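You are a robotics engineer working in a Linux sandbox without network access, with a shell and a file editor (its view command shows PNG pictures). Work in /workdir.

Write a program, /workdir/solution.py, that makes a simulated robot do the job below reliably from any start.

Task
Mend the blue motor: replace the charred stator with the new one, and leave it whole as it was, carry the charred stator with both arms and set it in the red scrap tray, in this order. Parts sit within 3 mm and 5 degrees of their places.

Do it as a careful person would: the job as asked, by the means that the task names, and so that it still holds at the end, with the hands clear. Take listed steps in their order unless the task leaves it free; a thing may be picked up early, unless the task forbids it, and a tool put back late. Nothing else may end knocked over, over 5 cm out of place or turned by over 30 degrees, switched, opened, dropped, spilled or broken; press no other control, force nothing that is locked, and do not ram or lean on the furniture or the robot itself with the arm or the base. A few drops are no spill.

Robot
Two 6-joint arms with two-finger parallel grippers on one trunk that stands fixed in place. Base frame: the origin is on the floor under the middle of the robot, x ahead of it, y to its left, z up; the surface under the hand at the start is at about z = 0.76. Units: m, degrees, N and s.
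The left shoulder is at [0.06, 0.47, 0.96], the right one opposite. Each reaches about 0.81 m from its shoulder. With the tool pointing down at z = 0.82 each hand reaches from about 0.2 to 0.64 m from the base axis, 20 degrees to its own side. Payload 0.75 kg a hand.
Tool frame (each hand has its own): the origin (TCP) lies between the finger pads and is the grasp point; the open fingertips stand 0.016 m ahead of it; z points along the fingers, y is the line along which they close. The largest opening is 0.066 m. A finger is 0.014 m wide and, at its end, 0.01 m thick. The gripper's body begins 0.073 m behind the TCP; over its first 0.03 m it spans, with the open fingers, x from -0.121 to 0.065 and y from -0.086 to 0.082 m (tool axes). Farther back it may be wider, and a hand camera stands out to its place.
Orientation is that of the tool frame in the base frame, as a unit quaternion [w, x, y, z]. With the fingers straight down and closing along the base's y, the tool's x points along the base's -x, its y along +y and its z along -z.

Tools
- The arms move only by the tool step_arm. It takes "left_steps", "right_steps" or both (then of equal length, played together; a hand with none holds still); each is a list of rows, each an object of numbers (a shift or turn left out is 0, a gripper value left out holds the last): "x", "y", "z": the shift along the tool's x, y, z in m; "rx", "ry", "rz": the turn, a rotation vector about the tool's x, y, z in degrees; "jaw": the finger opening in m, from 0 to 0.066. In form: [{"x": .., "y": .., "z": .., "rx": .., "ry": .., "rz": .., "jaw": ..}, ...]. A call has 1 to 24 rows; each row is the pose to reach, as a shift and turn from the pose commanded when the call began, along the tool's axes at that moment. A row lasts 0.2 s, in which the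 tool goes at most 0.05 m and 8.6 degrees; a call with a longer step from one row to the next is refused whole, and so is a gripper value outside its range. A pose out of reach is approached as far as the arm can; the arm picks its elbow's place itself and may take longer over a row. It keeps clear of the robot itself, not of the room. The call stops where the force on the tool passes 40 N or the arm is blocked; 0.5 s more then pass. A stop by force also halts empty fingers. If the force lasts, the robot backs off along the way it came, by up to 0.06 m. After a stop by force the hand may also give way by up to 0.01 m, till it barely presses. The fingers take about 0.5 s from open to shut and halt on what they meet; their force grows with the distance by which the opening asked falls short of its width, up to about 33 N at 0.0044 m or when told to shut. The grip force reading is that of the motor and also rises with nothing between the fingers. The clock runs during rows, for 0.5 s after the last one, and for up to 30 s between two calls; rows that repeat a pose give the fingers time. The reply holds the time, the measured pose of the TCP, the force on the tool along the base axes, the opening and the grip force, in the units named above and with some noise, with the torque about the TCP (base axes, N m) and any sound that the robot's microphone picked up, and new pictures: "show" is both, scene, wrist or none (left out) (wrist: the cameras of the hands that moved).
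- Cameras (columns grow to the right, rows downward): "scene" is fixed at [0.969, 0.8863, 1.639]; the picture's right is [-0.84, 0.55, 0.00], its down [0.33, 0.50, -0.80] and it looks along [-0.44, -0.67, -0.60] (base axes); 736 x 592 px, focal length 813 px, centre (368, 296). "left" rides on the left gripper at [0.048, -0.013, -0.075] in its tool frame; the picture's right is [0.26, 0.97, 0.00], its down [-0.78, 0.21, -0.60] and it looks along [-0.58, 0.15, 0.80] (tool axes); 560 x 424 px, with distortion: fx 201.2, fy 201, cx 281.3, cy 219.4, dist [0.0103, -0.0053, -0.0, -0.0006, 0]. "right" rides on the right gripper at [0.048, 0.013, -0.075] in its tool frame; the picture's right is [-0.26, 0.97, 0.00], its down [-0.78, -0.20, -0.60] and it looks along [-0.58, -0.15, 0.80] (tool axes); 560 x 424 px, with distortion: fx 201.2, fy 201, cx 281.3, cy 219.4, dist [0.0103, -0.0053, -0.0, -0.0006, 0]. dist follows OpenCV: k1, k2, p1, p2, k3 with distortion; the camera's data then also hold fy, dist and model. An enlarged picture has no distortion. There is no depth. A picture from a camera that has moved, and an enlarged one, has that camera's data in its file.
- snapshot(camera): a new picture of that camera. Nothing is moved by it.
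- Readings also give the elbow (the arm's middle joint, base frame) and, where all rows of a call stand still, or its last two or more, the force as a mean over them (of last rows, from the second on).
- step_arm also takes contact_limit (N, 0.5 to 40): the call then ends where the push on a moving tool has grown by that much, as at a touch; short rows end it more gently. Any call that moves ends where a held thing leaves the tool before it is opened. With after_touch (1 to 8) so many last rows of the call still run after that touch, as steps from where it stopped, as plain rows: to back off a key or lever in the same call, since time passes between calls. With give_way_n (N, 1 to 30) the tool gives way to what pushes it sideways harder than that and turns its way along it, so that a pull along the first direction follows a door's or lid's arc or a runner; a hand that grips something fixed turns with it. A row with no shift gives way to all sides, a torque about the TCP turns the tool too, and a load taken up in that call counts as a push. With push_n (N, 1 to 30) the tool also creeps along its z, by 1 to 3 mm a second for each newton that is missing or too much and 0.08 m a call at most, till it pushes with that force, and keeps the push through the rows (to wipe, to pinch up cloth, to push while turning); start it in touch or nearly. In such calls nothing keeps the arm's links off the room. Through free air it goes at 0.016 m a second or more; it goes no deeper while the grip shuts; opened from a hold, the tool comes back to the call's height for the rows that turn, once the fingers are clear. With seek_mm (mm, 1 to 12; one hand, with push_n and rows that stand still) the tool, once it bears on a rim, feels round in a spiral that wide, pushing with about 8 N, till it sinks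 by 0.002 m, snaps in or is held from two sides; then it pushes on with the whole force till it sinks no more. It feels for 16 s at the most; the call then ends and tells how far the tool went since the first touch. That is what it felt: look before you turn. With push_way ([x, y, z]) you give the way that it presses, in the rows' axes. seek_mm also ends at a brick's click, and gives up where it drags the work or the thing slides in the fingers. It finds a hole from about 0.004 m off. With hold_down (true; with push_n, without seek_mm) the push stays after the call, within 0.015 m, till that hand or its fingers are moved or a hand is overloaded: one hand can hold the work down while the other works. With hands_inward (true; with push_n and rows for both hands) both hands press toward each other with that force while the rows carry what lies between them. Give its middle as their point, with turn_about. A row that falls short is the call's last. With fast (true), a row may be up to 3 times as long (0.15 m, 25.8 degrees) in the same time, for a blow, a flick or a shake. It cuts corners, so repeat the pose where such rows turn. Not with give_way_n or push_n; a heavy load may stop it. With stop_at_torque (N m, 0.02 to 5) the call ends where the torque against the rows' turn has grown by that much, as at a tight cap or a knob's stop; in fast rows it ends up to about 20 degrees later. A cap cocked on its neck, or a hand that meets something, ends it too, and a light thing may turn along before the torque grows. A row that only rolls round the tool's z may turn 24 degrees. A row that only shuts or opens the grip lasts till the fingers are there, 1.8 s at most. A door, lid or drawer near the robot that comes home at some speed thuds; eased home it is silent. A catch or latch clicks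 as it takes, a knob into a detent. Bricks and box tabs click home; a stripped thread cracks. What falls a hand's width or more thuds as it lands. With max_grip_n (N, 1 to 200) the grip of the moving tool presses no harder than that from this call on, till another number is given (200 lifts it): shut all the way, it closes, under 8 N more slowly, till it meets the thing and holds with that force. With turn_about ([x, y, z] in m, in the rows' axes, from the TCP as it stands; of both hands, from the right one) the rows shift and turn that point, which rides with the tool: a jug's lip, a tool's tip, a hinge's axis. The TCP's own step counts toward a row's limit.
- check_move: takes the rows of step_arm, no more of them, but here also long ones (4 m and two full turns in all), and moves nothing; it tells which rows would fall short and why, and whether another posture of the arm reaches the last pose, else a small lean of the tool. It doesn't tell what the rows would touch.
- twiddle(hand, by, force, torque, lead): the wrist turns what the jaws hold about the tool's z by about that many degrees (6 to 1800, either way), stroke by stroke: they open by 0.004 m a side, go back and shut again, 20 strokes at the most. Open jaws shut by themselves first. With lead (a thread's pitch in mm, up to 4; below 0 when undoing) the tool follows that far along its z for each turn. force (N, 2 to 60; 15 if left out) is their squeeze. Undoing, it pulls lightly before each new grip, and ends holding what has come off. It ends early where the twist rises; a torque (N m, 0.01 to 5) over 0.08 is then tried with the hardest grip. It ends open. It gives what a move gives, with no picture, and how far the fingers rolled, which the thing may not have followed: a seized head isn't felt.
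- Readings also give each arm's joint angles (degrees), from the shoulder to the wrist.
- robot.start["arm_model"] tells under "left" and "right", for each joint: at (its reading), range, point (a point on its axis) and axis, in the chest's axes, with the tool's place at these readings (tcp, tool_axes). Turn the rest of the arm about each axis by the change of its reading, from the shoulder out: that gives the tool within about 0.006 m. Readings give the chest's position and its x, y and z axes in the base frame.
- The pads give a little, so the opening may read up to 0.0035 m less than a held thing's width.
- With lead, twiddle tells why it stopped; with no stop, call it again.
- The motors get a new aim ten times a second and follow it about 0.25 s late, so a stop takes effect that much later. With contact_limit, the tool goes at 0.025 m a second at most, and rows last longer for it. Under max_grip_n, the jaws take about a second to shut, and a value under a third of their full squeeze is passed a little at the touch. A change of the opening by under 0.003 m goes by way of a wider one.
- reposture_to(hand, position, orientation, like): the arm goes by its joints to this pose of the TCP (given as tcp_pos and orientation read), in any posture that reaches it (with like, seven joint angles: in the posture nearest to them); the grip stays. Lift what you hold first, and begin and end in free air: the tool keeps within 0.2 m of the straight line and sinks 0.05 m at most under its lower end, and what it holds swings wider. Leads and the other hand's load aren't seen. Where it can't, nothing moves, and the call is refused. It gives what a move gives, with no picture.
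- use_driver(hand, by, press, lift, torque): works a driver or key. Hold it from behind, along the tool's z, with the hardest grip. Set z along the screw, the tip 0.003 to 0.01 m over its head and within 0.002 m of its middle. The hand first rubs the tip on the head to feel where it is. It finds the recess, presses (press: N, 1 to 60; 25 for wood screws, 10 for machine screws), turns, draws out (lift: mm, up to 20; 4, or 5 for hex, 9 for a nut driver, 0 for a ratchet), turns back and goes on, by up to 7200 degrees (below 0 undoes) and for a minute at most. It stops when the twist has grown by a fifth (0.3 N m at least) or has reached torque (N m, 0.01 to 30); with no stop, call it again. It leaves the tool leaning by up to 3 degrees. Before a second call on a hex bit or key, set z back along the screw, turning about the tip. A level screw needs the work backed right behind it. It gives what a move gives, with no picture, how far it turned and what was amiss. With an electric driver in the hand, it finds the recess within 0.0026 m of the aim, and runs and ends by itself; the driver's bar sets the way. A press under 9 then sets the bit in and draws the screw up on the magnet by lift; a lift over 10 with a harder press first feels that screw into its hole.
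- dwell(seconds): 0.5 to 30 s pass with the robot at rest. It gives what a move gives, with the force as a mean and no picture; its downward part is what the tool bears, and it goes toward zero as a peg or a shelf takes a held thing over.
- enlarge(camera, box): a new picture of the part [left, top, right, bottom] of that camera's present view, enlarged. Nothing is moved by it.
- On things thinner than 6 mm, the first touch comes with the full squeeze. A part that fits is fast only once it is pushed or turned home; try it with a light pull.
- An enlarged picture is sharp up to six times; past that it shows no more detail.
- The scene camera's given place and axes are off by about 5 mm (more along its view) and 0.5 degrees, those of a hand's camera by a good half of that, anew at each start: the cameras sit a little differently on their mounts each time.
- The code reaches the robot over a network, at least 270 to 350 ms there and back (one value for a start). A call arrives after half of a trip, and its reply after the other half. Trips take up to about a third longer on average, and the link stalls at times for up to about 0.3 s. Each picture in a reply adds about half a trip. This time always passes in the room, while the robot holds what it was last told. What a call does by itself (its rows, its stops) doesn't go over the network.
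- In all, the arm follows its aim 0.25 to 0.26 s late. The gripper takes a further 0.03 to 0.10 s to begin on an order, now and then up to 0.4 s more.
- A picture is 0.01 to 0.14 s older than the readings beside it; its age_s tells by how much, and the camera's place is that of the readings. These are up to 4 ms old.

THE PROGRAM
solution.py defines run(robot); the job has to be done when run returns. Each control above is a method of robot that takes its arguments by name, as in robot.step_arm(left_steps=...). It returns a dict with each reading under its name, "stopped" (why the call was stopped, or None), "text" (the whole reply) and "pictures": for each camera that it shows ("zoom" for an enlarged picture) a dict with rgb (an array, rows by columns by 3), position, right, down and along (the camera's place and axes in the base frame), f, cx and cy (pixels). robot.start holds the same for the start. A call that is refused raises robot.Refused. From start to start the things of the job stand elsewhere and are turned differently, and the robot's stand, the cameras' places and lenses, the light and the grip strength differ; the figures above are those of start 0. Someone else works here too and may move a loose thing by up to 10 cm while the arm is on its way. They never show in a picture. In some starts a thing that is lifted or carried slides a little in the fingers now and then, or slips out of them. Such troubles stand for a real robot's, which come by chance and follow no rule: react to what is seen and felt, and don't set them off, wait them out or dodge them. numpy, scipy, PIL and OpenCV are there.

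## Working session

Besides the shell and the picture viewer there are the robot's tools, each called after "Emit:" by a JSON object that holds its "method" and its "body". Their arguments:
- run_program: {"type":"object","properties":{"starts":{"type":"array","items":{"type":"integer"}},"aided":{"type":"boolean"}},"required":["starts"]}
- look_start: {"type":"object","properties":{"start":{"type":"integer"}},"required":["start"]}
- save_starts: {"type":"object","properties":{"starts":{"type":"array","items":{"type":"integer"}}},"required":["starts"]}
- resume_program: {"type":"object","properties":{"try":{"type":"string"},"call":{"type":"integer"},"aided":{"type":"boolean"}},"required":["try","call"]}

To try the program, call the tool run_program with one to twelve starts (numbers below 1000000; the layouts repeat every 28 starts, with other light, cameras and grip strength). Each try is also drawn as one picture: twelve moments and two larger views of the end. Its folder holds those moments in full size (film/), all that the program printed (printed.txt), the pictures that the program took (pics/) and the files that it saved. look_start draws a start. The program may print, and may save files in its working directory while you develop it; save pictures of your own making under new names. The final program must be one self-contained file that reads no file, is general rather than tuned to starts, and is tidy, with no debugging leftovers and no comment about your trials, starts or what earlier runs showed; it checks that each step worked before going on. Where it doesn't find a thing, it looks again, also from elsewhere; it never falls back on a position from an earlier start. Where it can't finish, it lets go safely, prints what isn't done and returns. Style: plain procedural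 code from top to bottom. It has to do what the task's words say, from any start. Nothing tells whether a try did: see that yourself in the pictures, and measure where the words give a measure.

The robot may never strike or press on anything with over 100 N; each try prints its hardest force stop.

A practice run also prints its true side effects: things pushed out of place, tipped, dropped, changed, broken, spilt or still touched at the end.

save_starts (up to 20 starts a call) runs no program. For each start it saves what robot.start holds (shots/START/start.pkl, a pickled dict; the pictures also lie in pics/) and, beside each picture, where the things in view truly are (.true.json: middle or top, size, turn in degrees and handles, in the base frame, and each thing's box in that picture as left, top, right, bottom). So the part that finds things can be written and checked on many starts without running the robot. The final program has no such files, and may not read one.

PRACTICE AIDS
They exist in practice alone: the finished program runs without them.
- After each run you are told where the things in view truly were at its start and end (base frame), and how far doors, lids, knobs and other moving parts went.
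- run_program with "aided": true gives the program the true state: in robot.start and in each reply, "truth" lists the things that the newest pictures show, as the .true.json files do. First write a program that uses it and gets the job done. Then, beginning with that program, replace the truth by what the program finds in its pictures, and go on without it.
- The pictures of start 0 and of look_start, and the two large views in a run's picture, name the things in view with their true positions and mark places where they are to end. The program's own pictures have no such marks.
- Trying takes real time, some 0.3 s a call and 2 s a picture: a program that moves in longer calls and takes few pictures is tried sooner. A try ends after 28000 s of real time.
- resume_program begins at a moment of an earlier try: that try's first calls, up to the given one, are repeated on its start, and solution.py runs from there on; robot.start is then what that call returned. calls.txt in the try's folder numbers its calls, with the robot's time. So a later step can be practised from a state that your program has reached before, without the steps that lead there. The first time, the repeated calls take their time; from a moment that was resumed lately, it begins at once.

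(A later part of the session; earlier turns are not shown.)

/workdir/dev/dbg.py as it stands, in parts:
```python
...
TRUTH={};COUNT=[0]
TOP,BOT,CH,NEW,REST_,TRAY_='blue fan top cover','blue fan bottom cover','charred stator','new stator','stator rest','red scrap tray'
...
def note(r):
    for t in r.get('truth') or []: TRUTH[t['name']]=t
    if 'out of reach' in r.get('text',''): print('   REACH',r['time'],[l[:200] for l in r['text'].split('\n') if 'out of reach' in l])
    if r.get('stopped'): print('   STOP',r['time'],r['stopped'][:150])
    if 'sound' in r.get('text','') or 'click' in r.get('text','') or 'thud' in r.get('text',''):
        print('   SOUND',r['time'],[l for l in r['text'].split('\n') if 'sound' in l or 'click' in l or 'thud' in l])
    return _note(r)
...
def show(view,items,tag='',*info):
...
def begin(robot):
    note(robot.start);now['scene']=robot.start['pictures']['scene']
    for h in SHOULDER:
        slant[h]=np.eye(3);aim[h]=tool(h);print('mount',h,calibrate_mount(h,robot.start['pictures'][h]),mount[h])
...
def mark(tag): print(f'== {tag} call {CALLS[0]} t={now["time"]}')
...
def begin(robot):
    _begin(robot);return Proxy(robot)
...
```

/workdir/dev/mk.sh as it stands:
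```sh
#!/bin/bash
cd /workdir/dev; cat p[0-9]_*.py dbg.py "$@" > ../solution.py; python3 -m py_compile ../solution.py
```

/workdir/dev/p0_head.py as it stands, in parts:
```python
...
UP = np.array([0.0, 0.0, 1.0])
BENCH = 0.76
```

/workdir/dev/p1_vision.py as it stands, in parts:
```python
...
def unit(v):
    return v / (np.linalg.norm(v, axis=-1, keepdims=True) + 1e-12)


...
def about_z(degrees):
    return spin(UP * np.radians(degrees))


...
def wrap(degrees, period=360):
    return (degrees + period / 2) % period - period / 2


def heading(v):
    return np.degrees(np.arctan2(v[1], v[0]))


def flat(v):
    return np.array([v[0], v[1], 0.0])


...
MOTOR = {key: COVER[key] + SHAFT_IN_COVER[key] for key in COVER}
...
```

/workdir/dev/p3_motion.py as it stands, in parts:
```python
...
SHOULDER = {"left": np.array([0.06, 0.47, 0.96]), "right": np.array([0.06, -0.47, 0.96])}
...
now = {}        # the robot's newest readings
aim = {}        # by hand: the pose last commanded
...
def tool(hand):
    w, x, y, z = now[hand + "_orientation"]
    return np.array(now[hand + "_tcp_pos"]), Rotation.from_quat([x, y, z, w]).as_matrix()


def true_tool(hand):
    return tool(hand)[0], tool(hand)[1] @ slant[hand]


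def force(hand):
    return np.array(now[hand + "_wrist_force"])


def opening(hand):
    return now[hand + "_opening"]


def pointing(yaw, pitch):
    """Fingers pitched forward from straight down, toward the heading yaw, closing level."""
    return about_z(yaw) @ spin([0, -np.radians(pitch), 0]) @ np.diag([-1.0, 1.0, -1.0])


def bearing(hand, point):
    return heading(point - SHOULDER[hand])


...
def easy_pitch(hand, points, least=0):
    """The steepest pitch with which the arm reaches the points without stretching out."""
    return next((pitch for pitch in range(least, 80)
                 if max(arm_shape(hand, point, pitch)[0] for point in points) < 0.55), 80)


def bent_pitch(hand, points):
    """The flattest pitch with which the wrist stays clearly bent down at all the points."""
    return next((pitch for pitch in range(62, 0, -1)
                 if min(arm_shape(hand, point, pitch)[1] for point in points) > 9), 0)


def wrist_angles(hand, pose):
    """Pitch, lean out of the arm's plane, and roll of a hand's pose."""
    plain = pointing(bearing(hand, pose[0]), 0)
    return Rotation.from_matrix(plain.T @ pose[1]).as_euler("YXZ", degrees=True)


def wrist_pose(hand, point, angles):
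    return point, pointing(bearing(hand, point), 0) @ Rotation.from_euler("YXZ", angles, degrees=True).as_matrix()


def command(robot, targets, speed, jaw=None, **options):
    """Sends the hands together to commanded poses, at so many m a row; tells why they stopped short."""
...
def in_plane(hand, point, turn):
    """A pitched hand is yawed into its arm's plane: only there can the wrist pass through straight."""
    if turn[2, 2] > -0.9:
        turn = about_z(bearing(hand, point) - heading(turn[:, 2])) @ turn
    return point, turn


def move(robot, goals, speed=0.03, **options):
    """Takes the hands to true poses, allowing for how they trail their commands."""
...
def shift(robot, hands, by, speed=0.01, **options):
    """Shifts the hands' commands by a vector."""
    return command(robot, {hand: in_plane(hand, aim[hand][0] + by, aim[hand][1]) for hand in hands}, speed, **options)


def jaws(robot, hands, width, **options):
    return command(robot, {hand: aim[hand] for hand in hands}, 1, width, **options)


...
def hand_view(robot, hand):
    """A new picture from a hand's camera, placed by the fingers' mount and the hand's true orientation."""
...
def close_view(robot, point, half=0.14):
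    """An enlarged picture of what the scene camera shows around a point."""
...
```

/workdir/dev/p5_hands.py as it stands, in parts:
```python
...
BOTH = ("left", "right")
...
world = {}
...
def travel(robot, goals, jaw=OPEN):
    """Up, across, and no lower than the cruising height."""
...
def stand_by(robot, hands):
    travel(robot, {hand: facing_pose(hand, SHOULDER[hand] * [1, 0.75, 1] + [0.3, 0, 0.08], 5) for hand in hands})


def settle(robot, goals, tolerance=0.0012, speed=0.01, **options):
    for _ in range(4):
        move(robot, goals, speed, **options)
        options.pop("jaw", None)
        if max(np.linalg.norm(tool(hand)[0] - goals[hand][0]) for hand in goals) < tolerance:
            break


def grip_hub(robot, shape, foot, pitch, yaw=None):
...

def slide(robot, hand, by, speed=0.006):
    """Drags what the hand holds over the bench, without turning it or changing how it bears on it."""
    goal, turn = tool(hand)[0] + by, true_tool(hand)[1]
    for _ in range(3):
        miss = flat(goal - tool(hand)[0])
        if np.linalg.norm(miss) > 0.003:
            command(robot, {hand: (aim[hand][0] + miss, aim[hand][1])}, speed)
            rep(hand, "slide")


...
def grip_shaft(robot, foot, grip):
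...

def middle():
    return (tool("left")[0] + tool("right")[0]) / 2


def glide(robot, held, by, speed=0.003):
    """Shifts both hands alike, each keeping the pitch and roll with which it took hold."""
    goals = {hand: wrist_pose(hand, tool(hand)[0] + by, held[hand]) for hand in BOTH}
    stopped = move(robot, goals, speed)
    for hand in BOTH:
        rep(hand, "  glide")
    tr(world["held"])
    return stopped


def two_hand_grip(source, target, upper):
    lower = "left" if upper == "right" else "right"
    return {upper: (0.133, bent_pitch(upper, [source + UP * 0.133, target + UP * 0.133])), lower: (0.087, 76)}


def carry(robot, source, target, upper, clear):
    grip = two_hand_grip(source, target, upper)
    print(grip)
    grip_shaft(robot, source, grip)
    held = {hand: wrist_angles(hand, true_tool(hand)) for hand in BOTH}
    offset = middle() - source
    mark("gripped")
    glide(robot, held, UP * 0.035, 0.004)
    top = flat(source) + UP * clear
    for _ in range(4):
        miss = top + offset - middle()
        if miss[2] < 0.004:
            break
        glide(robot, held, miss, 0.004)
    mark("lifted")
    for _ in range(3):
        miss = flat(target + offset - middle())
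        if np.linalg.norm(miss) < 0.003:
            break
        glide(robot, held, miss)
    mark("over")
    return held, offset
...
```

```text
   V 4 t=13.7 right 0.73 0.54 [0.5411 0.0298 0.7832] lean [0.3 0.7]
at shaft l t=17.1 p=[0.5487 0.0246 0.9176] a=[-54.1   0.1   0. ] F=[-8.0, 6.6, 1.1] o=0.04 g=0 lag=[ 3 -2 -2] w=[1.1, 9.4, -1.2]
[0.55   0.0248 0.9174]
at shaft r t=17.1 p=[0.542  0.0311 0.8712] a=[-76.3  -0.4   0. ] F=[-5.7, -6.7, 2.9] o=0.0397 g=0 lag=[-2  2  0] w=[-0.4, -26.1, -1.2]
[0.542  0.0312 0.8724]
GRIP 27.3 26.7
UP l r=0.657 z=0.9233 q=[-42.5  37.   74.   20.8] qlag=[-0.2  4.4  1.3  1. ] tau=[-0.2 12.6  6.2  1.5] F=[  6.4  -6.3 -20.3] |F|=22 lag=[ 8 -3 63]
UP r r=0.693 z=0.8761 q=[ 46.4  47.7  78.9 -18.4] qlag=[ 0.1  5.7 -0.5 -0. ] tau=[ 0.4 12.7  2.1  2. ] F=[ 20.2  22.  -22.5] |F|=37 lag=[ 3  1 65]
     T new stator [0.542, 0.028, 0.859] y-99.0 t1
U2 l r=0.657 z=0.9238 q=[-42.6  36.9  74.   20.9] qlag=[-0.3  4.3  1.3  1. ] tau=[-0.7 12.4  6.   1.4] F=[  6.4  -7.1 -19.9] |F|=22 lag=[ 8 -3 62]
U2 r r=0.692 z=0.8766 q=[ 46.4  47.6  78.9 -18.3] qlag=[ 0.1  5.6 -0.5  0.1] tau=[-0.5 13.5  2.5  2.2] F=[ 21.4  21.4 -23.6] |F|=38 lag=[ 3  2 65]
     T new stator [0.542, 0.028, 0.859] y-99.0 t1
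OUT l r=0.693 z=0.9663 q=[-42.7  40.9  60.5  26.4] qlag=[-0.   0.7  1.2  0.7] tau=[-0.5  6.3  7.   3.2] F=[-11.9  10.3  -9.7] |F|=18 lag=[ 4 -3 20]
OUT r r=0.693 z=0.9189 q=[ 43.4  43.5  79.7 -17.9] qlag=[-0.1  2.  -0.7  0.9] tau=[-0.7  4.5  0.8  0.9] F=[ 8.9  6.5 -7. ] |F|=13 lag=[-2  1 23]
     T new stator [0.569, 0.002, 0.901] y-101.0 t0
U3 l r=0.697 z=1.0181 q=[-42.8  40.7  50.5  37.3] qlag=[-0.1  1.7  0.6  1. ] tau=[-0.   5.9  4.3  1.6] F=[-2.   2.1 -8.9] |F|=9 lag=[ 3  1 28]
U3 r r=0.691 z=0.9708 q=[ 43.1  37.8  78.7 -10.1] qlag=[-0.4  2.   0.6  0.8] tau=[-0.7  6.2  3.4  1.3] F=[ 3.1  1.1 -9.3] |F|=10 lag=[-3  6 31]
     T new stator [0.57, -0.002, 0.953] y-101.0 t0

start 14: the program ran to its end; ended at 32 s after 16 calls; force stops 0; side effects: mf new is still touched; picture: runs/024_start14/film.png
truly, at the start (base frame, m): blue fan bottom cover middle [0.566, -0.216, 0.778], turned -90.0 degrees; new stator middle [0.536, 0.012, 0.853], turned -92.0 degrees; blue fan top cover middle [0.566, -0.216, 0.818], turned -90.0 degrees; charred stator middle [0.566, -0.216, 0.837], turned -90.0 degrees; scrap top [0.564, 0.222, 0.764], turned -90.0 degrees; stator rest middle [0.536, 0.012, 0.775], turned -92.0 degrees; red scrap tray middle [0.564, 0.222, 0.777], turned -90.0 degrees; wire brush middle [0.735, 0.12, 0.78], turned 87.0 degrees
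truly, at the end (base frame, m): blue fan bottom cover middle [0.566, -0.216, 0.778], turned -90.0 degrees; new stator middle [0.573, 0.002, 0.952], turned -100.0 degrees; blue fan top cover middle [0.566, -0.216, 0.818], turned -90.0 degrees; charred stator middle [0.566, -0.216, 0.837], turned -90.0 degrees; scrap top [0.564, 0.222, 0.764], turned -90.0 degrees; stator rest middle [0.531, 0.011, 0.775], turned -92.0 degrees; wire brush middle [0.735, 0.12, 0.78], turned 87.0 degrees; red scrap tray middle [0.564, 0.222, 0.777], turned -90.0 degrees; paint brush middle [0.8, 0.08, 0.768], turned 98.0 degrees; tare key middle [0.754, -0.192, 0.781], slid to -0.0 (shut 0.0, open 0.002); fan canopy middle [0.885, -0.117, 0.785], turned 90.0 degrees; wire scale middle [0.844, -0.225, 0.777], turned 70.0 degrees; woven basket middle [0.948, 0.175, 0.809], turned 90.0 degrees; steel mesh middle [0.97, 0.0, 0.762], turned 90.0 degrees
truly, parts that move: tare key slides from 0 (shut) to 2 (open) mm: -0 at the start, -0 to -0 on the way, -0 at the end
mount left 0.9164796628450093 [ 0.0067  0.0027 -0.0008]
mount right 1.0 [0.0017 0.0026 0.002 ]
   V 1 t=9.6 left 0.73 0.90 [0.5399 0.0041 0.7951] lean [-0.3  3.8]
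   V 2 t=9.6 right 0.83 0.76 [0.5428 0.001  0.7827] lean [ 4.4 -4.3]
   V 3 t=12.9 left 0.63 0.70 [0.5362 0.0157 0.7921] lean [ 0.4 -0.1]
   V 4 t=12.9 right 0.75 0.63 [ 0.5496 -0.0052  0.784 ] lean [ 0.3 -0.1]
at shaft l t=17.9 p=[0.5388 0.014  0.927 ] a=[-54.1  -1.2  -1.3] F=[-0.3, 0.9, 0.7] o=0.0402 g=0 lag=[ 2  2 -3] w=[2.5, 7.7, 0.9]
[0.5381 0.0146 0.9269]
at shaft r t=17.9 p=[ 0.5513 -0.0048  0.8719] a=[-75.7   1.4   0.3] F=[-1.8, -0.6, 2.6] o=0.0399 g=0 lag=[ 1 -2  3] w=[-0.4, -27.4, 6.8]
[ 0.5504 -0.005   0.873 ]
GRIP 20.4 21.3
UP l r=0.655 z=0.9306 q=[-44.1  35.5  76.3  18.1] qlag=[-0.8  4.4  1.6  0.4] tau=[-0.7 13.4  6.2  1.5] F=[  7.5  -8.8 -21.5] |F|=24 lag=[11  2 64]
UP r r=0.671 z=0.8764 q=[ 44.4  44.2  85.5 -20.4] qlag=[ 1.1  5.9 -0.   0. ] tau=[ 0.6 13.9  3.4  2.6] F=[ 17.3  18.  -24.2] |F|=35 lag=[12 -6 68]
     T new stator [0.529, 0.013, 0.857] y-96.0 t1
U2 l r=0.655 z=0.9311 q=[-44.1  35.5  76.2  18.1] qlag=[-0.8  4.4  1.5  0.4] tau=[-0.4 12.9  5.6  1.3] F=[  8.9  -9.4 -20.5] |F|=24 lag=[11  2 63]
U2 r r=0.671 z=0.8771 q=[ 44.4  44.1  85.4 -20.2] qlag=[ 1.1  5.8 -0.1  0.2] tau=[ 0.8 13.5  3.5  2.6] F=[ 16.   17.2 -23.5] |F|=33 lag=[12 -6 68]
     T new stator [0.529, 0.013, 0.858] y-96.0 t1
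OUT l r=0.691 z=0.9842 q=[-42.7  38.4  63.1  23.6] qlag=[-0.6  0.1  1.1  0.5] tau=[-0.7  3.2  4.5  2.2] F=[-10.    8.2  -5.3] |F|=14 lag=[ 8  3 10]
OUT r r=0.690 z=0.9330 q=[ 41.3  41.5  80.5 -16.7] qlag=[0.7 0.3 0.5 1. ] tau=[1.3 2.3 3.6 1. ] F=[-9.8 -6.3 -3.1] |F|=12 lag=[ 8 -5 12]
     T new stator [0.569, 0.001, 0.91] y-100.0 t1
U3 l r=0.693 z=1.0260 q=[-42.4  38.3  54.3  34. ] qlag=[-0.3  1.4  1.3  0.4] tau=[-0.8  6.8  5.9  2.5] F=[ -6.9   5.  -11.1] |F|=14 lag=[ 5  2 28]
U3 r r=0.694 z=0.9747 q=[41.3 37.9 77.6 -9.1] qlag=[0.7 2.3 0.1 0.6] tau=[0.9 5.6 3.2 1.2] F=[ 0.9  2.4 -8.4] |F|=9 lag=[ 5 -6 30]
     T new stator [0.573, 0.002, 0.952] y-100.0 t1

start 19: the program ran to its end; ended at 33 s after 15 calls; force stops 0; side effects: mf new is still touched; picture: runs/024_start19/film.png
truly, at the start (base frame, m): blue fan bottom cover middle [0.56, -0.246, 0.778], turned -93.0 degrees; new stator middle [0.521, -0.017, 0.853], turned -75.0 degrees; blue fan top cover middle [0.56, -0.246, 0.818], turned -93.0 degrees; charred stator middle [0.56, -0.246, 0.837], turned -93.0 degrees; scrap top [0.575, 0.21, 0.764], turned -99.0 degrees; stator rest middle [0.521, -0.017, 0.775], turned -75.0 degrees; red scrap tray middle [0.575, 0.21, 0.777], turned -99.0 degrees
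truly, at the end (base frame, m): blue fan bottom cover middle [0.56, -0.246, 0.778], turned -93.0 degrees; new stator middle [0.569, 0.0, 0.959], turned -79.0 degrees; blue fan top cover middle [0.56, -0.246, 0.818], turned -93.0 degrees; charred stator middle [0.56, -0.246, 0.837], turned -93.0 degrees; scrap top [0.575, 0.21, 0.764], turned -99.0 degrees; stator rest middle [0.513, -0.019, 0.775], turned -75.0 degrees; red scrap tray middle [0.575, 0.21, 0.777], turned -99.0 degrees; wire brush middle [0.735, 0.12, 0.78], turned 87.0 degrees; paint brush middle [0.8, 0.08, 0.768], turned 98.0 degrees; tare key middle [0.754, -0.192, 0.781], slid to -0.0 (shut 0.0, open 0.002); fan canopy middle [0.885, -0.117, 0.785], turned 90.0 degrees; wire scale middle [0.844, -0.225, 0.777], turned 70.0 degrees; woven basket middle [0.948, 0.175, 0.809], turned 90.0 degrees
truly, parts that move: tare key slides from 0 (shut) to 2 (open) mm: -0 at the start, -0 to -0 on the way, -0 at the end
mount left 0.9867105033052596 [-0.0003 -0.0016  0.0008]
mount right 1.0 [ 0.0022  0.0018 -0.0024]
   V 1 t=9.4 left 0.63 0.92 [ 0.5263 -0.0259  0.7889] lean [-3.1 -1.6]
   V 2 t=9.4 right 0.78 0.77 [ 0.5157 -0.0138  0.7766] lean [-0.   2.1]
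   V 3 t=12.9 left 0.72 0.79 [ 0.5182 -0.029   0.7879] lean [ 0.  -0.1]
   V 4 t=12.9 right 0.70 0.67 [ 0.5178 -0.0092  0.778 ] lean [-0.2 -0.4]
at shaft l t=17.2 p=[ 0.5191 -0.0315  0.9223] a=[-55.    1.9   1.1] F=[-6.2, 6.1, -0.2] o=0.0399 g=0 lag=[ 1 -1 -1] w=[0.3, 11.3, -4.2]
[ 0.5191 -0.0301  0.9226]
at shaft r t=17.2 p=[ 0.519  -0.0099  0.8652] a=[-75.7  -0.3  -0.3] F=[-5.2, -4.5, 2.1] o=0.0401 g=0 lag=[1 1 1] w=[-0.1, -31.1, -1.7]
[ 0.5178 -0.0096  0.8667]
GRIP 33.0 33.2
UP l r=0.676 z=0.9295 q=[-47.7  39.8  68.6  21.6] qlag=[-0.2  4.1  1.7  0.2] tau=[-0.1 12.2  6.   1.4] F=[  6.1  -7.  -19.1] |F|=21 lag=[ 6 -3 62]
UP r r=0.645 z=0.8723 q=[ 45.5  40.6  92.9 -22.9] qlag=[0.4 5.5 0.1 0.3] tau=[ 0.5 13.9  4.5  3. ] F=[ 12.4  13.7 -24.7] |F|=31 lag=[ 7  2 64]
     T new stator [0.514, -0.018, 0.861] y-77.0 t1
U2 l r=0.676 z=0.9302 q=[-47.7  39.8  68.6  21.6] qlag=[-0.2  4.1  1.7  0.2] tau=[-0.3 11.3  5.4  1.2] F=[  5.7  -7.1 -17.5] |F|=20 lag=[ 6 -3 61]
U2 r r=0.645 z=0.8730 q=[ 45.4  40.5  92.9 -22.8] qlag=[0.3 5.4 0.1 0.4] tau=[ 0.9 13.4  3.9  2.8] F=[ 13.1  15.3 -23.8] |F|=31 lag=[ 7  1 64]
     T new stator [0.514, -0.018, 0.862] y-77.0 t1
OUT l r=0.700 z=0.9802 q=[-43.6  41.   58.8  25.8] qlag=[0.  0.  1.3 0.2] tau=[-0.4  4.2  5.5  2.6] F=[-11.5  10.6  -7. ] |F|=17 lag=[ 4 -2 11]
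OUT r r=0.695 z=0.9229 q=[ 43.3  43.1  78.7 -15. ] qlag=[0.1 0.5 0.6 1. ] tau=[0.5 1.5 3.1 1.1] F=[-8.3 -7.1 -1.2] |F|=11 lag=[ 4  1 14]
     T new stator [0.566, -0.001, 0.911] y-79.0 t1
U3 l r=0.701 z=1.0278 q=[-43.3  41.   48.9  37.2] qlag=[0.3 1.  1.2 0.9] tau=[0.  8.  8.2 4.1] F=[-13.4  12.8 -13.7] |F|=23 lag=[ 0 -4 24]
U3 r r=0.697 z=0.9706 q=[43.3 38.8 76.3 -8.1] qlag=[0.1 1.7 0.6 0. ] tau=[-0.3  3.3  2.   0.8] F=[ 1.1  0.5 -4.8] |F|=5 lag=[ 1  1 26]
     T new stator [0.569, 0.0, 0.959] y-79.0 t1

start 23: the program ran to its end; ended at 30 s after 15 calls; force stops 1, the hardest at 40 N; side effects: mf new is still touched; picture: runs/024_start23/film.png
truly, at the start (base frame, m): blue fan bottom cover middle [0.537, -0.216, 0.778], turned -91.0 degrees; new stator middle [0.585, 0.0, 0.853], turned -89.0 degrees; blue fan top cover middle [0.537, -0.216, 0.818], turned -91.0 degrees; charred stator middle [0.537, -0.216, 0.837], turned -91.0 degrees; scrap top [0.552, 0.241, 0.764], turned -91.0 degrees; stator rest middle [0.585, 0.0, 0.775], turned -89.0 degrees; red scrap tray middle [0.552, 0.241, 0.777], turned -91.0 degrees; wire brush middle [0.735, 0.12, 0.78], turned 87.0 degrees
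truly, at the end (base frame, m): blue fan bottom cover middle [0.537, -0.216, 0.778], turned -91.0 degrees; new stator middle [0.57, 0.0, 0.863], turned -88.0 degrees; blue fan top cover middle [0.537, -0.216, 0.818], turned -91.0 degrees; charred stator middle [0.537, -0.216, 0.837], turned -91.0 degrees; scrap top [0.552, 0.241, 0.764], turned -91.0 degrees; stator rest middle [0.569, -0.001, 0.775], turned -89.0 degrees; wire brush middle [0.735, 0.12, 0.78], turned 87.0 degrees; red scrap tray middle [0.552, 0.241, 0.777], turned -91.0 degrees; paint brush middle [0.8, 0.08, 0.768], turned 98.0 degrees; tare key middle [0.754, -0.192, 0.781], slid to -0.0 (shut 0.0, open 0.002); fan canopy middle [0.885, -0.117, 0.785], turned 90.0 degrees; wire scale middle [0.844, -0.225, 0.777], turned 70.0 degrees; steel mesh middle [0.97, 0.0, 0.762], turned 90.0 degrees; woven basket middle [0.948, 0.175, 0.809], turned 90.0 degrees; insulating tape middle [0.83, 0.32, 0.769], turned 90.0 degrees; steel scale pan middle [0.91, -0.254, 0.816], turned 90.0 degrees
truly, parts that move: tare key slides from 0 (shut) to 2 (open) mm: -0 at the start, -0 to -0 on the way, -0 at the end
mount left 0.8941955589934399 [ 0.0008 -0.0052 -0.0023]
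mount right 1.0 [-0.0001  0.0028  0.0022]
   V 1 t=9.7 left 0.66 0.91 [ 0.5887 -0.0014  0.7753] lean [ 1. -0.]
   V 2 t=9.7 right 0.69 0.74 [0.5833 0.0019 0.7882] lean [ 0.1 -1.3]
   V 3 t=13.1 left 0.70 0.74 [ 0.5921 -0.0002  0.7772] lean [-0.1 -0.1]
   V 4 t=13.1 right 0.72 0.76 [ 0.5818 -0.0004  0.7868] lean [ 0.5 -0.5]
at shaft l t=17.2 p=[ 0.5936 -0.0016  0.9113] a=[-58.9   0.   -0.1] F=[-8.0, 6.8, 2.8] o=0.04 g=0 lag=[2 0 1] w=[2.3, 11.9, -1.8]
[ 0.5926 -0.0012  0.9119]
at shaft r t=17.2 p=[ 0.5842 -0.0003  0.8752] a=[-75.6   0.4   0.1] F=[-5.6, -6.2, 1.9] o=0.0402 g=0 lag=[-2  4  1] w=[-0.2, -23.3, 2.0]
[ 0.5831 -0.0009  0.8758]
GRIP 32.5 33.6
UP l r=0.708 z=0.9168 q=[-41.6  47.3  58.2  22.2] qlag=[-0.3  4.4  1.   1. ] tau=[-0.8 12.9  7.2  2.1] F=[  2.6  -3.8 -19.1] |F|=20 lag=[ 7 -1 66]
UP r r=0.701 z=0.8812 q=[ 42.3  48.5  76.  -16. ] qlag=[ 0.1  5.3 -0.1  0.2] tau=[-0.2 12.1  3.3  2. ] F=[ 16.8  14.8 -20.6] |F|=30 lag=[ 4  2 65]
     T new stator [0.58, 0.0, 0.859] y-89.0 t2
U2 l r=0.708 z=0.9177 q=[-41.6  47.3  58.2  22.2] qlag=[-0.3  4.4  1.   0.9] tau=[-0.1 11.7  6.1  1.6] F=[  4.9  -4.6 -17.4] |F|=19 lag=[ 7 -1 65]
U2 r r=0.701 z=0.8821 q=[ 42.3  48.4  75.9 -15.9] qlag=[ 0.1  5.2 -0.2  0.2] tau=[ 0.2 11.7  3.   1.9] F=[ 16.5  15.2 -19.8] |F|=30 lag=[ 3  2 64]
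     T new stator [0.58, 0.0, 0.86] y-89.0 t2
   STOP 25.4 stopped in row 3 (right hand): the force on the tool passed its limit at 40 N (the readings are from after the stop) (hand on the other arm); the comm
OUT l r=0.706 z=0.9135 q=[-41.9  47.2  59.   21.8] qlag=[-0.  0. -0.  0.] tau=[-0.   1.7  1.8  0.7] F=[-3.7  3.4 -2.6] |F|=6 lag=[0 0 0]
OUT r r=0.698 z=0.8774 q=[ 42.4  48.4  76.7 -15.9] qlag=[-0.   0.1 -0.   0.1] tau=[0.6 2.2 2.  0.4] F=[-3.6 -2.3 -3.4] |F|=5 lag=[0 0 0]
     T new stator [0.577, -0.001, 0.856] y-89.0 t2
U3 l r=0.701 z=0.9229 q=[-42.1  47.2  54.6  30.9] qlag=[-0.2  3.2  1.2  0.2] tau=[-0.6 11.2  5.9  1.3] F=[  4.   -4.9 -16.9] |F|=18 lag=[ 6 -1 51]
U3 r r=0.694 z=0.8841 q=[42.7 46.2 76.5 -9.7] qlag=[ 0.4  4.4  0.3 -0.7] tau=[ 0.1 10.9  2.8  1.4] F=[ 14.8  14.  -18.5] |F|=28 lag=[ 6 -1 53]
     T new stator [0.57, 0.0, 0.863] y-88.0 t3
```

```bash
cd /workdir; for d in runs/024_*; do echo $d; grep -E '^GRIP|^UP|^U3|STOP|Error' $d/printed.txt | sed 's/q=.*qlag/qlag/' | cut -c1-150; done
```

```text
runs/024_start0
GRIP 33.6 33.1
UP l r=0.628 z=0.9528 qlag=[0.1 2.2 0.7 0.4] tau=[0.7 6.7 3.4 0.8] F=[  3.7  -2.8 -11.1] |F|=12 lag=[ 3 -2 31]
UP r r=0.675 z=0.9040 qlag=[0.1 2.9 0.2 0.7] tau=[-0.1  7.8  2.   1.4] F=[  8.8  10.8 -13.1] |F|=19 lag=[ 2  2 38]
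U3 l r=0.695 z=1.0230 qlag=[0.2 0.7 1.4 0.4] tau=[-0.   6.3  6.1  3. ] F=[ -9.1   8.7 -10.5] |F|=16 lag=[ 1 -3 20]
U3 r r=0.695 z=0.9691 qlag=[-0.2  2.3  0.4  0.5] tau=[-0.1  5.4  3.2  1.1] F=[ 1.2  0.8 -8.3] |F|=8 lag=[-1  2 33]
runs/024_start1
GRIP 31.7 32.4
UP l r=0.641 z=0.9233 qlag=[-0.4  4.5  1.   0.8] tau=[-0.8 13.   6.1  1.3] F=[  6.8  -8.  -21.4] |F|=24 lag=[ 8  0 61]
UP r r=0.683 z=0.8775 qlag=[ 0.5  5.3 -0.1  0.1] tau=[ 0.6 12.3  2.6  2.1] F=[ 17.   18.7 -21.5] |F|=33 lag=[ 7 -1 63]
U3 l r=0.694 z=1.0152 qlag=[-0.1  1.2  1.8  0.3] tau=[-0.8  7.4  6.3  2.7] F=[ -7.7   5.3 -11.7] |F|=15 lag=[ 3 -1 29]
U3 r r=0.698 z=0.9693 qlag=[0.2 2.3 0.3 0.7] tau=[0.5 5.  3.  1.2] F=[ 0.4  1.4 -7.3] |F|=7 lag=[ 2 -2 31]
runs/024_start10
GRIP 32.7 33.1
UP l r=0.642 z=0.9176 qlag=[-0.3  4.4  1.5  0.2] tau=[ 0.  12.2  5.1  0.9] F=[  9.   -8.5 -20.2] |F|=24 lag=[ 8 -2 62]
UP r r=0.676 z=0.8848 qlag=[0.7 5.2 0.1 0.2] tau=[ 1.  12.2  3.1  2.4] F=[ 14.1  16.5 -20.9] |F|=30 lag=[10 -3 64]
U3 l r=0.694 z=1.0096 qlag=[0.2 1.7 1.  0.5] tau=[0.  6.9 5.4 2.2] F=[ -4.1   4.  -10.7] |F|=12 lag=[ 0 -2 30]
U3 r r=0.692 z=0.9761 qlag=[0.5 2.2 0.6 0.7] tau=[0.6 4.8 2.7 1. ] F=[ 1.2  1.8 -7.2] |F|=8 lag=[ 5 -4 33]
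runs/024_start13
GRIP 27.3 26.7
UP l r=0.657 z=0.9233 qlag=[-0.2  4.4  1.3  1. ] tau=[-0.2 12.6  6.2  1.5] F=[  6.4  -6.3 -20.3] |F|=22 lag=[ 8 -3 63]
UP r r=0.693 z=0.8761 qlag=[ 0.1  5.7 -0.5 -0. ] tau=[ 0.4 12.7  2.1  2. ] F=[ 20.2  22.  -22.5] |F|=37 lag=[ 3  1 65]
U3 l r=0.697 z=1.0181 qlag=[-0.1  1.7  0.6  1. ] tau=[-0.   5.9  4.3  1.6] F=[-2.   2.1 -8.9] |F|=9 lag=[ 3  1 28]
U3 r r=0.691 z=0.9708 qlag=[-0.4  2.   0.6  0.8] tau=[-0.7  6.2  3.4  1.3] F=[ 3.1  1.1 -9.3] |F|=10 lag=[-3  6 31]
runs/024_start14
GRIP 20.4 21.3
UP l r=0.655 z=0.9306 qlag=[-0.8  4.4  1.6  0.4] tau=[-0.7 13.4  6.2  1.5] F=[  7.5  -8.8 -21.5] |F|=24 lag=[11  2 64]
UP r r=0.671 z=0.8764 qlag=[ 1.1  5.9 -0.   0. ] tau=[ 0.6 13.9  3.4  2.6] F=[ 17.3  18.  -24.2] |F|=35 lag=[12 -6 68]
U3 l r=0.693 z=1.0260 qlag=[-0.3  1.4  1.3  0.4] tau=[-0.8  6.8  5.9  2.5] F=[ -6.9   5.  -11.1] |F|=14 lag=[ 5  2 28]
U3 r r=0.694 z=0.9747 qlag=[0.7 2.3 0.1 0.6] tau=[0.9 5.6 3.2 1.2] F=[ 0.9  2.4 -8.4] |F|=9 lag=[ 5 -6 30]
runs/024_start19
GRIP 33.0 33.2
UP l r=0.676 z=0.9295 qlag=[-0.2  4.1  1.7  0.2] tau=[-0.1 12.2  6.   1.4] F=[  6.1  -7.  -19.1] |F|=21 lag=[ 6 -3 62]
UP r r=0.645 z=0.8723 qlag=[0.4 5.5 0.1 0.3] tau=[ 0.5 13.9  4.5  3. ] F=[ 12.4  13.7 -24.7] |F|=31 lag=[ 7  2 64]
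U3 l r=0.701 z=1.0278 qlag=[0.3 1.  1.2 0.9] tau=[0.  8.  8.2 4.1] F=[-13.4  12.8 -13.7] |F|=23 lag=[ 0 -4 24]
U3 r r=0.697 z=0.9706 qlag=[0.1 1.7 0.6 0. ] tau=[-0.3  3.3  2.   0.8] F=[ 1.1  0.5 -4.8] |F|=5 lag=[ 1  1 26]
runs/024_start2
GRIP 33.2 33.1
UP l r=0.636 z=0.9472 qlag=[-0.4  2.2  1.1  0.3] tau=[-1.   7.4  4.   1. ] F=[  1.5  -3.9 -12.1] |F|=13 lag=[ 7  0 34]
UP r r=0.648 z=0.9153 qlag=[0.3 2.6 0.2 0.5] tau=[0.6 7.5 3.5 1.8] F=[  3.2   5.  -12.5] |F|=14 lag=[ 4  0 33]
U3 l r=0.696 z=1.0100 qlag=[-0.   1.3  1.8  0.2] tau=[-0.4  7.2  5.9  2.5] F=[ -6.1   5.1 -11.4] |F|=14 lag=[ 3 -1 31]
U3 r r=0.689 z=0.9780 qlag=[0.2 2.1 0.5 0.3] tau=[0.4 5.5 3.3 1.2] F=[ 0.8  1.4 -8.4] |F|=9 lag=[ 1 -1 30]
runs/024_start23
GRIP 32.5 33.6
UP l r=0.708 z=0.9168 qlag=[-0.3  4.4  1.   1. ] tau=[-0.8 12.9  7.2  2.1] F=[  2.6  -3.8 -19.1] |F|=20 lag=[ 7 -1 66]
UP r r=0.701 z=0.8812 qlag=[ 0.1  5.3 -0.1  0.2] tau=[-0.2 12.1  3.3  2. ] F=[ 16.8  14.8 -20.6] |F|=30 lag=[ 4  2 65]
   STOP 25.4 stopped in row 3 (right hand): the force on the tool passed its limit at 40 N (the readings are from after the stop) (hand on the other a
U3 l r=0.701 z=0.9229 qlag=[-0.2  3.2  1.2  0.2] tau=[-0.6 11.2  5.9  1.3] F=[  4.   -4.9 -16.9] |F|=18 lag=[ 6 -1 51]
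U3 r r=0.694 z=0.8841 qlag=[ 0.4  4.4  0.3 -0.7] tau=[ 0.1 10.9  2.8  1.4] F=[ 14.8  14.  -18.5] |F|=28 lag=[ 6 -1 53]
runs/024_start4
GRIP 33.7 33.0
UP l r=0.658 z=0.9288 qlag=[-0.4  4.2  1.1  0.5] tau=[ 0.2 11.5  5.4  1.2] F=[  6.8  -6.4 -18.5] |F|=21 lag=[ 8  0 58]
UP r r=0.663 z=0.8762 qlag=[ 0.4  5.  -0.   0.2] tau=[ 0.6 12.1  3.1  2.2] F=[ 13.8  15.2 -21.5] |F|=30 lag=[ 7  0 60]
U3 l r=0.699 z=1.0220 qlag=[-0.2  1.2  0.8  1. ] tau=[0.2 8.  7.8 3.8] F=[-11.9  11.2 -13.4] |F|=21 lag=[ 3  1 24]
U3 r r=0.697 z=0.9695 qlag=[0.1 1.8 0.4 0.5] tau=[0.2 4.1 2.6 1. ] F=[ 0.3  0.6 -6. ] |F|=6 lag=[ 2 -1 26]
runs/024_start5
GRIP 23.1 23.4
UP l r=0.666 z=0.9153 qlag=[-0.1  4.4  1.7  0.5] tau=[-0.2 12.7  5.9  1.4] F=[  7.3  -7.3 -20.2] |F|=23 lag=[ 8 -4 65]
UP r r=0.684 z=0.8594 qlag=[ 0.4  6.3  0.8 -0.2] tau=[ 0.4 12.7  3.5  2.1] F=[ 15.3  15.5 -22.1] |F|=31 lag=[11  3 81]
U3 l r=0.695 z=1.0048 qlag=[0.3 2.1 1.2 0.5] tau=[-0.6  6.8  4.9  1.8] F=[ -2.6   1.3 -10.3] |F|=11 lag=[-1 -3 36]
U3 r r=0.699 z=0.9494 qlag=[0.2 3.3 1.4 0. ] tau=[-0.6  6.1  3.8  1.5] F=[ 1.5  0.1 -9. ] |F|=9 lag=[ 4  1 52]
runs/024_start6
GRIP 33.4 33.2
UP l r=0.637 z=0.9550 qlag=[-0.1  2.2  1.   0.3] tau=[-0.1  6.7  3.4  0.8] F=[  3.   -3.3 -11.1] |F|=12 lag=[ 4 -2 32]
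UP r r=0.661 z=0.9083 qlag=[0.2 2.7 0.2 0.5] tau=[0.4 7.6 3.  1.7] F=[  5.    6.4 -12.5] |F|=15 lag=[ 3  1 34]
U3 l r=0.693 z=1.0198 qlag=[0.2 1.5 0.8 1.1] tau=[-0.3  7.6  6.9  3.1] F=[ -8.7   7.5 -12.3] |F|=17 lag=[ 1 -2 28]
U3 r r=0.694 z=0.9734 qlag=[-0.1  2.1  0.4  0.4] tau=[-0.5  4.6  2.6  1.1] F=[ 2.3  1.2 -6.5] |F|=7 lag=[ 0  1 29]
runs/024_start7
GRIP 19.9 20.0
UP l r=0.638 z=0.9162 qlag=[-0.6  4.8  1.4  0.4] tau=[-0.3 13.   5.3  0.9] F=[  9.8 -10.  -21.9] |F|=26 lag=[10  0 66]
UP r r=0.683 z=0.8735 qlag=[ 0.7  5.6 -0.   0.2] tau=[ 0.9 13.2  3.5  2.5] F=[ 14.4  18.2 -22.6] |F|=32 lag=[ 9 -1 67]
U3 l r=0.698 z=1.0136 qlag=[-0.2  1.6  0.8  1. ] tau=[0.1 7.4 6.3 2.9] F=[ -7.4   6.9 -11.6] |F|=15 lag=[ 4  2 28]
U3 r r=0.695 z=0.9705 qlag=[0.2 2.2 0.6 0.1] tau=[0.5 5.2 3.1 1.2] F=[ 0.8  1.7 -7.7] |F|=8 lag=[ 2 -1 31]
```

```bash
cd /workdir; cat >> dev/dbg.py <<'E'
import builtins
def print(*a):
    with open('log.txt','a') as f: builtins.print(*a,file=f)
def rep(h,tag=''):
    p,R=true_tool(h)
    print(f"{tag} {h[0]} t={now['time']} p={p} a={wrist_angles(h,(p,R)).round().astype(int)} F={force(h).round().astype(int)} o={opening(h)} lag={((aim[h][0]-p)*1000).round().astype(int)} w={now[h+'_joint angles'][5]:.0f}")
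def tr(*names):
    print('     T',' | '.join(f"{n.replace('blue fan ','').replace('stator rest','rest')[:4]} {foot(n)} y{TRUTH[n].get('yaw'):.0f} t{TRUTH[n].get('tilt')}" for n in names if n in TRUTH))
def look(robot,*names):
    note(robot.snapshot(camera='scene'));tr(*names)
E
python3 - <<'E'
import re
s=open('/workdir/dev/p5_hands.py').read()
s=s[:s.index('def middle():')]
s+='''def middle():
    return (tool("left")[0] + tool("right")[0]) / 2


def sag(hands=BOTH):
    return np.mean([aim[hand][0][2] - tool(hand)[0][2] for hand in hands])


def carried(hold):
    """Where the foot of the stator in both hands is."""
    return middle() - hold["offset"]


def glide(robot, hold, by, speed=0.003):
    """Shifts both hands alike; the upper one pitches so that its wrist stays bent."""
    goals = {}
    for hand in BOTH:
        point, angles = tool(hand)[0] + by, hold[hand].copy()
        if hand == hold["upper"] and np.linalg.norm(by[:2]) > 0.02:
            hold[hand][0] = angles[0] = -bent_pitch(hand, [flat(point) + UP * 0.9])
        goals[hand] = wrist_pose(hand, point, angles)
    stopped = move(robot, goals, speed)
    for hand in BOTH:
        rep(hand, "  glide")
    tr(world["held"], BOT)
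    return stopped


def take_stator(robot, foot, upper):
    lower = "left" if upper == "right" else "right"
    grip = {upper: (0.134, bent_pitch(upper, [flat(foot) + UP * 0.9])), lower: (0.087, 76)}
    grip_shaft(robot, foot, grip)
    hold = {hand: wrist_angles(hand, true_tool(hand)) for hand in BOTH}
    return dict(hold, upper=upper, offset=middle() - foot)


def hoist(robot, hold, height):
    """Lifts by short steps. Far out the shoulders can't lift it, so the elbows do, on a slant away from them."""
    start = carried(hold)
    outward = unit(flat(start - SHOULDER[hold["upper"]]))
    slope = 0.5 * (sum(np.linalg.norm(flat(start - SHOULDER[hand])) for hand in BOTH) > 1.29)
    for _ in range(12):
        foot = carried(hold)
        if foot[2] > height - 0.003:
            return True
        rise = min(height - foot[2] + 0.002, 0.048 - sag(), 0.022)
        drift = flat(start - foot) + outward * slope * (foot[2] + 0.012 - start[2])
        glide(robot, hold, UP * rise + 0.7 * drift, 0.004)
    return False


def carry(robot, hold, target, height):
    for _ in range(8):
        miss = flat(target - carried(hold))
        if np.linalg.norm(miss) < 0.003:
            return True
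        by = miss * min(1, 0.06 / np.linalg.norm(miss))
        glide(robot, hold, by + UP * np.clip(height - carried(hold)[2], -0.004, min(0.01, 0.04 - sag())))


def lower(robot, hold, target):
    for _ in range(14):
        before, slack = carried(hold), sag()
        step = np.clip(before[2] - target[2] - 0.004, 0.007, 0.025)
        glide(robot, hold, 0.7 * flat(target - before) - UP * step, 0.003)
        if carried(hold)[2] > before[2] - 0.002 and sag() < -0.006:
            break


def let_go(robot, hands):
    command(robot, {hand: in_plane(hand, tool(hand)[0] + UP * 0.004, tool(hand)[1]) for hand in hands}, 0.01)
    jaws(robot, hands, 0.04)
    move(robot, {hand: (tool(hand)[0] + UP * 0.03 - 0.04 * unit(flat(tool(hand)[1][:, 2])), true_tool(hand)[1])
                 for hand in hands}, 0.01)


def pinch_tray(robot, centre, yaw, by):
    hand = "left"
    normals = [about_z(yaw + 90 * k)[:, 0] for k in range(4)]
    walls = [(n, 0.1 if k % 2 == 0 else 0.095) for k, n in enumerate(normals) if n[0] < 0.7]
    normal, half = max(walls, key=lambda wall: abs(wall[0] @ unit(by)) + 0.1 * wall[0] @ unit(by))
    side = np.cross(UP, normal)
    point = flat(centre) + normal * (half - 0.002) + side * np.clip(half * (by @ side) / (by @ normal), -0.06, 0.06)
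    facing = bearing(hand, point) + wrap(heading(side) - bearing(hand, point), 180)
    turn = pointing(facing, 0)
    travel(robot, {hand: (point + UP * 0.95, turn)}, 0.03)
    settle(robot, {hand: (point + UP * 0.83, turn)}, 0.003, 0.02)
    settle(robot, {hand: (point + UP * 0.792, turn)}, 0.003)
    jaws(robot, [hand], 0)
    rep(hand, "tray")
'''
s=s.replace('''def slide(robot, hand, by, speed=0.006):''','''def slide(robot, hand, by, speed=0.004):''')
s=s.replace('''            command(robot, {hand: (aim[hand][0] + miss, aim[hand][1])}, speed)
''','''            move(robot, {hand: (tool(hand)[0] + miss, turn)}, speed)
''')
open('/workdir/dev/p5_hands.py','w').write(s)
s=open('/workdir/dev/p3_motion.py').read()
s=s.replace("for point in points) > 9), 0)","for point in points) > 10), 0)")
open('/workdir/dev/p3_motion.py','w').write(s)
E
cat > dev/e10.py <<'E'
def spots(e):
    return np.array([e+0.045,-0.135,BENCH]),np.array([e+0.165,-0.005,0.781]),np.array([e+0.035,0.07,BENCH]),np.array([e+0.11,-0.37,BENCH])
def run(robot):
    robot=begin(robot);e=0.435;h='right';M,R,P,C=spots(e)
    stand_by(robot,BOTH);look(robot,TRAY_,NEW,TOP)
    f=foot(TRAY_);by=np.array([0,0.27-f[1],0])
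    if by[1]>0.01:
        pinch_tray(robot,f,TRUTH[TRAY_]['yaw'],by);slide(robot,'left',by);tr(TRAY_);jaws(robot,['left'],0.02)
    mark('rest')
    f=foot(NEW);g={'left':(0.087,bent_pitch('left',[f+UP*0.09]))};print(g)
    grip_shaft(robot,f,g);slide(robot,'left',flat(R-foot(REST_))*1.03,0.003);let_go(robot,['left']);tr(NEW,REST_);stand_by(robot,['left'])
    mark('motor')
    f=foot(TOP);pitch=easy_pitch(h,[f+UP*0.05,M+UP*0.22],5);print(pitch)
    grip_hub(robot,MOTOR,f,pitch);slide(robot,h,flat(M-f));tr(TOP,BOT)
    mark('pop')
    p0,turn=true_tool(h)
    for k in range(10):
        shift(robot,[h],UP*0.006+0.7*flat(p0-tool(h)[0]),0.003);rep(h,'pull');tr(TOP,BOT)
        if tool(h)[0][2]>p0[2]+0.006: break
    for z in (0.03,0.07,0.135):
        move(robot,{h:(p0+UP*z,turn)},0.005);rep(h,'lift');tr(TOP,BOT,CH)
    d=flat(C-M)
    move(robot,{h:(p0+d+UP*0.135,turn)},0.012);rep(h,'over')
    move(robot,{h:(p0+d+UP*-0.02,turn)},0.01);rep(h,'low');tr(TOP)
    for k in range(6):
        z=tool(h)[0][2];shift(robot,[h],-UP*0.008,0.004);rep(h,'set');tr(TOP)
        if tool(h)[0][2]>z-0.002 and force(h)[2]>4: break
    jaws(robot,[h],0.06);tr(TOP,BOT,CH)
    mark('carry1')
    world['held']=CH
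    hold=take_stator(robot,foot(CH),'right');mark('gripped')
    print(hoist(robot,hold,0.82));carry(robot,hold,P,0.82);lower(robot,hold,P);let_go(robot,BOTH);tr(CH,BOT)
    mark('carry2')
    world['held']=NEW
    hold=take_stator(robot,foot(NEW),'left');world['hold']=hold;mark('gripped')
    if hoist(robot,hold,0.82): carry(robot,hold,foot(BOT),0.82)
    show(hand_view(robot,'left'),[],'over');show(hand_view(robot,'right'),[],'over');show(close_view(robot,M+UP*0.05,0.2),[],'over');tr(NEW,BOT,CH,REST_)
    mark('end');robot.dwell(seconds=0.5)
E
dev/mk.sh e10.py
```

```text
(no output)
```

Emit:
{"method": "run_program", "body": {"starts": [8], "aided": true}}

```text
start 8: the program ran to its end; ended at 254 s after 129 calls; force stops 0; side effects: mf burnt is still touched; mf new is still touched; picture: runs/025_start8/film.png
truly, at the start (base frame, m): blue fan bottom cover middle [0.558, -0.193, 0.778], turned -92.0 degrees; new stator middle [0.571, -0.003, 0.853], turned -91.0 degrees; blue fan top cover middle [0.558, -0.193, 0.818], turned -92.0 degrees; charred stator middle [0.558, -0.193, 0.837], turned -92.0 degrees; scrap top [0.581, 0.195, 0.764], turned -82.0 degrees; stator rest middle [0.571, -0.003, 0.775], turned -91.0 degrees; red scrap tray middle [0.581, 0.195, 0.777], turned -82.0 degrees
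truly, at the end (base frame, m): blue fan bottom cover middle [0.411, -0.187, 0.771], turned -33.0 degrees; new stator middle [0.468, -0.129, 0.89], turned -92.0 degrees; blue fan rotor ring middle [0.407, -0.187, 0.785], turned -33.0 degrees; blue fan top cover middle [0.536, -0.351, 0.782], turned -90.0 degrees; charred stator middle [0.402, -0.191, 0.831], turned -32.0 degrees; scrap top [0.585, 0.274, 0.764], turned -78.0 degrees; stator rest middle [0.595, -0.011, 0.775], turned -91.0 degrees; tare key middle [0.754, -0.192, 0.781], slid to -0.0 (shut 0.0, open 0.002); wire brush middle [0.735, 0.12, 0.78], turned 87.0 degrees; paint brush middle [0.8, 0.08, 0.768], turned 98.0 degrees; wire scale middle [0.844, -0.225, 0.777], turned 70.0 degrees; fan canopy middle [0.885, -0.117, 0.785], turned 90.0 degrees; red scrap tray middle [0.585, 0.274, 0.777], turned -78.0 degrees
truly, parts that move: tare key slides from 0 (shut) to 2 (open) mm: -0 at the start, -0 to -0 on the way, -0 at the end; turn counter turns from 0 (shut) to 360 (open) degrees: 0 at the start, 0 to 0 on the way, 0 at the end
```

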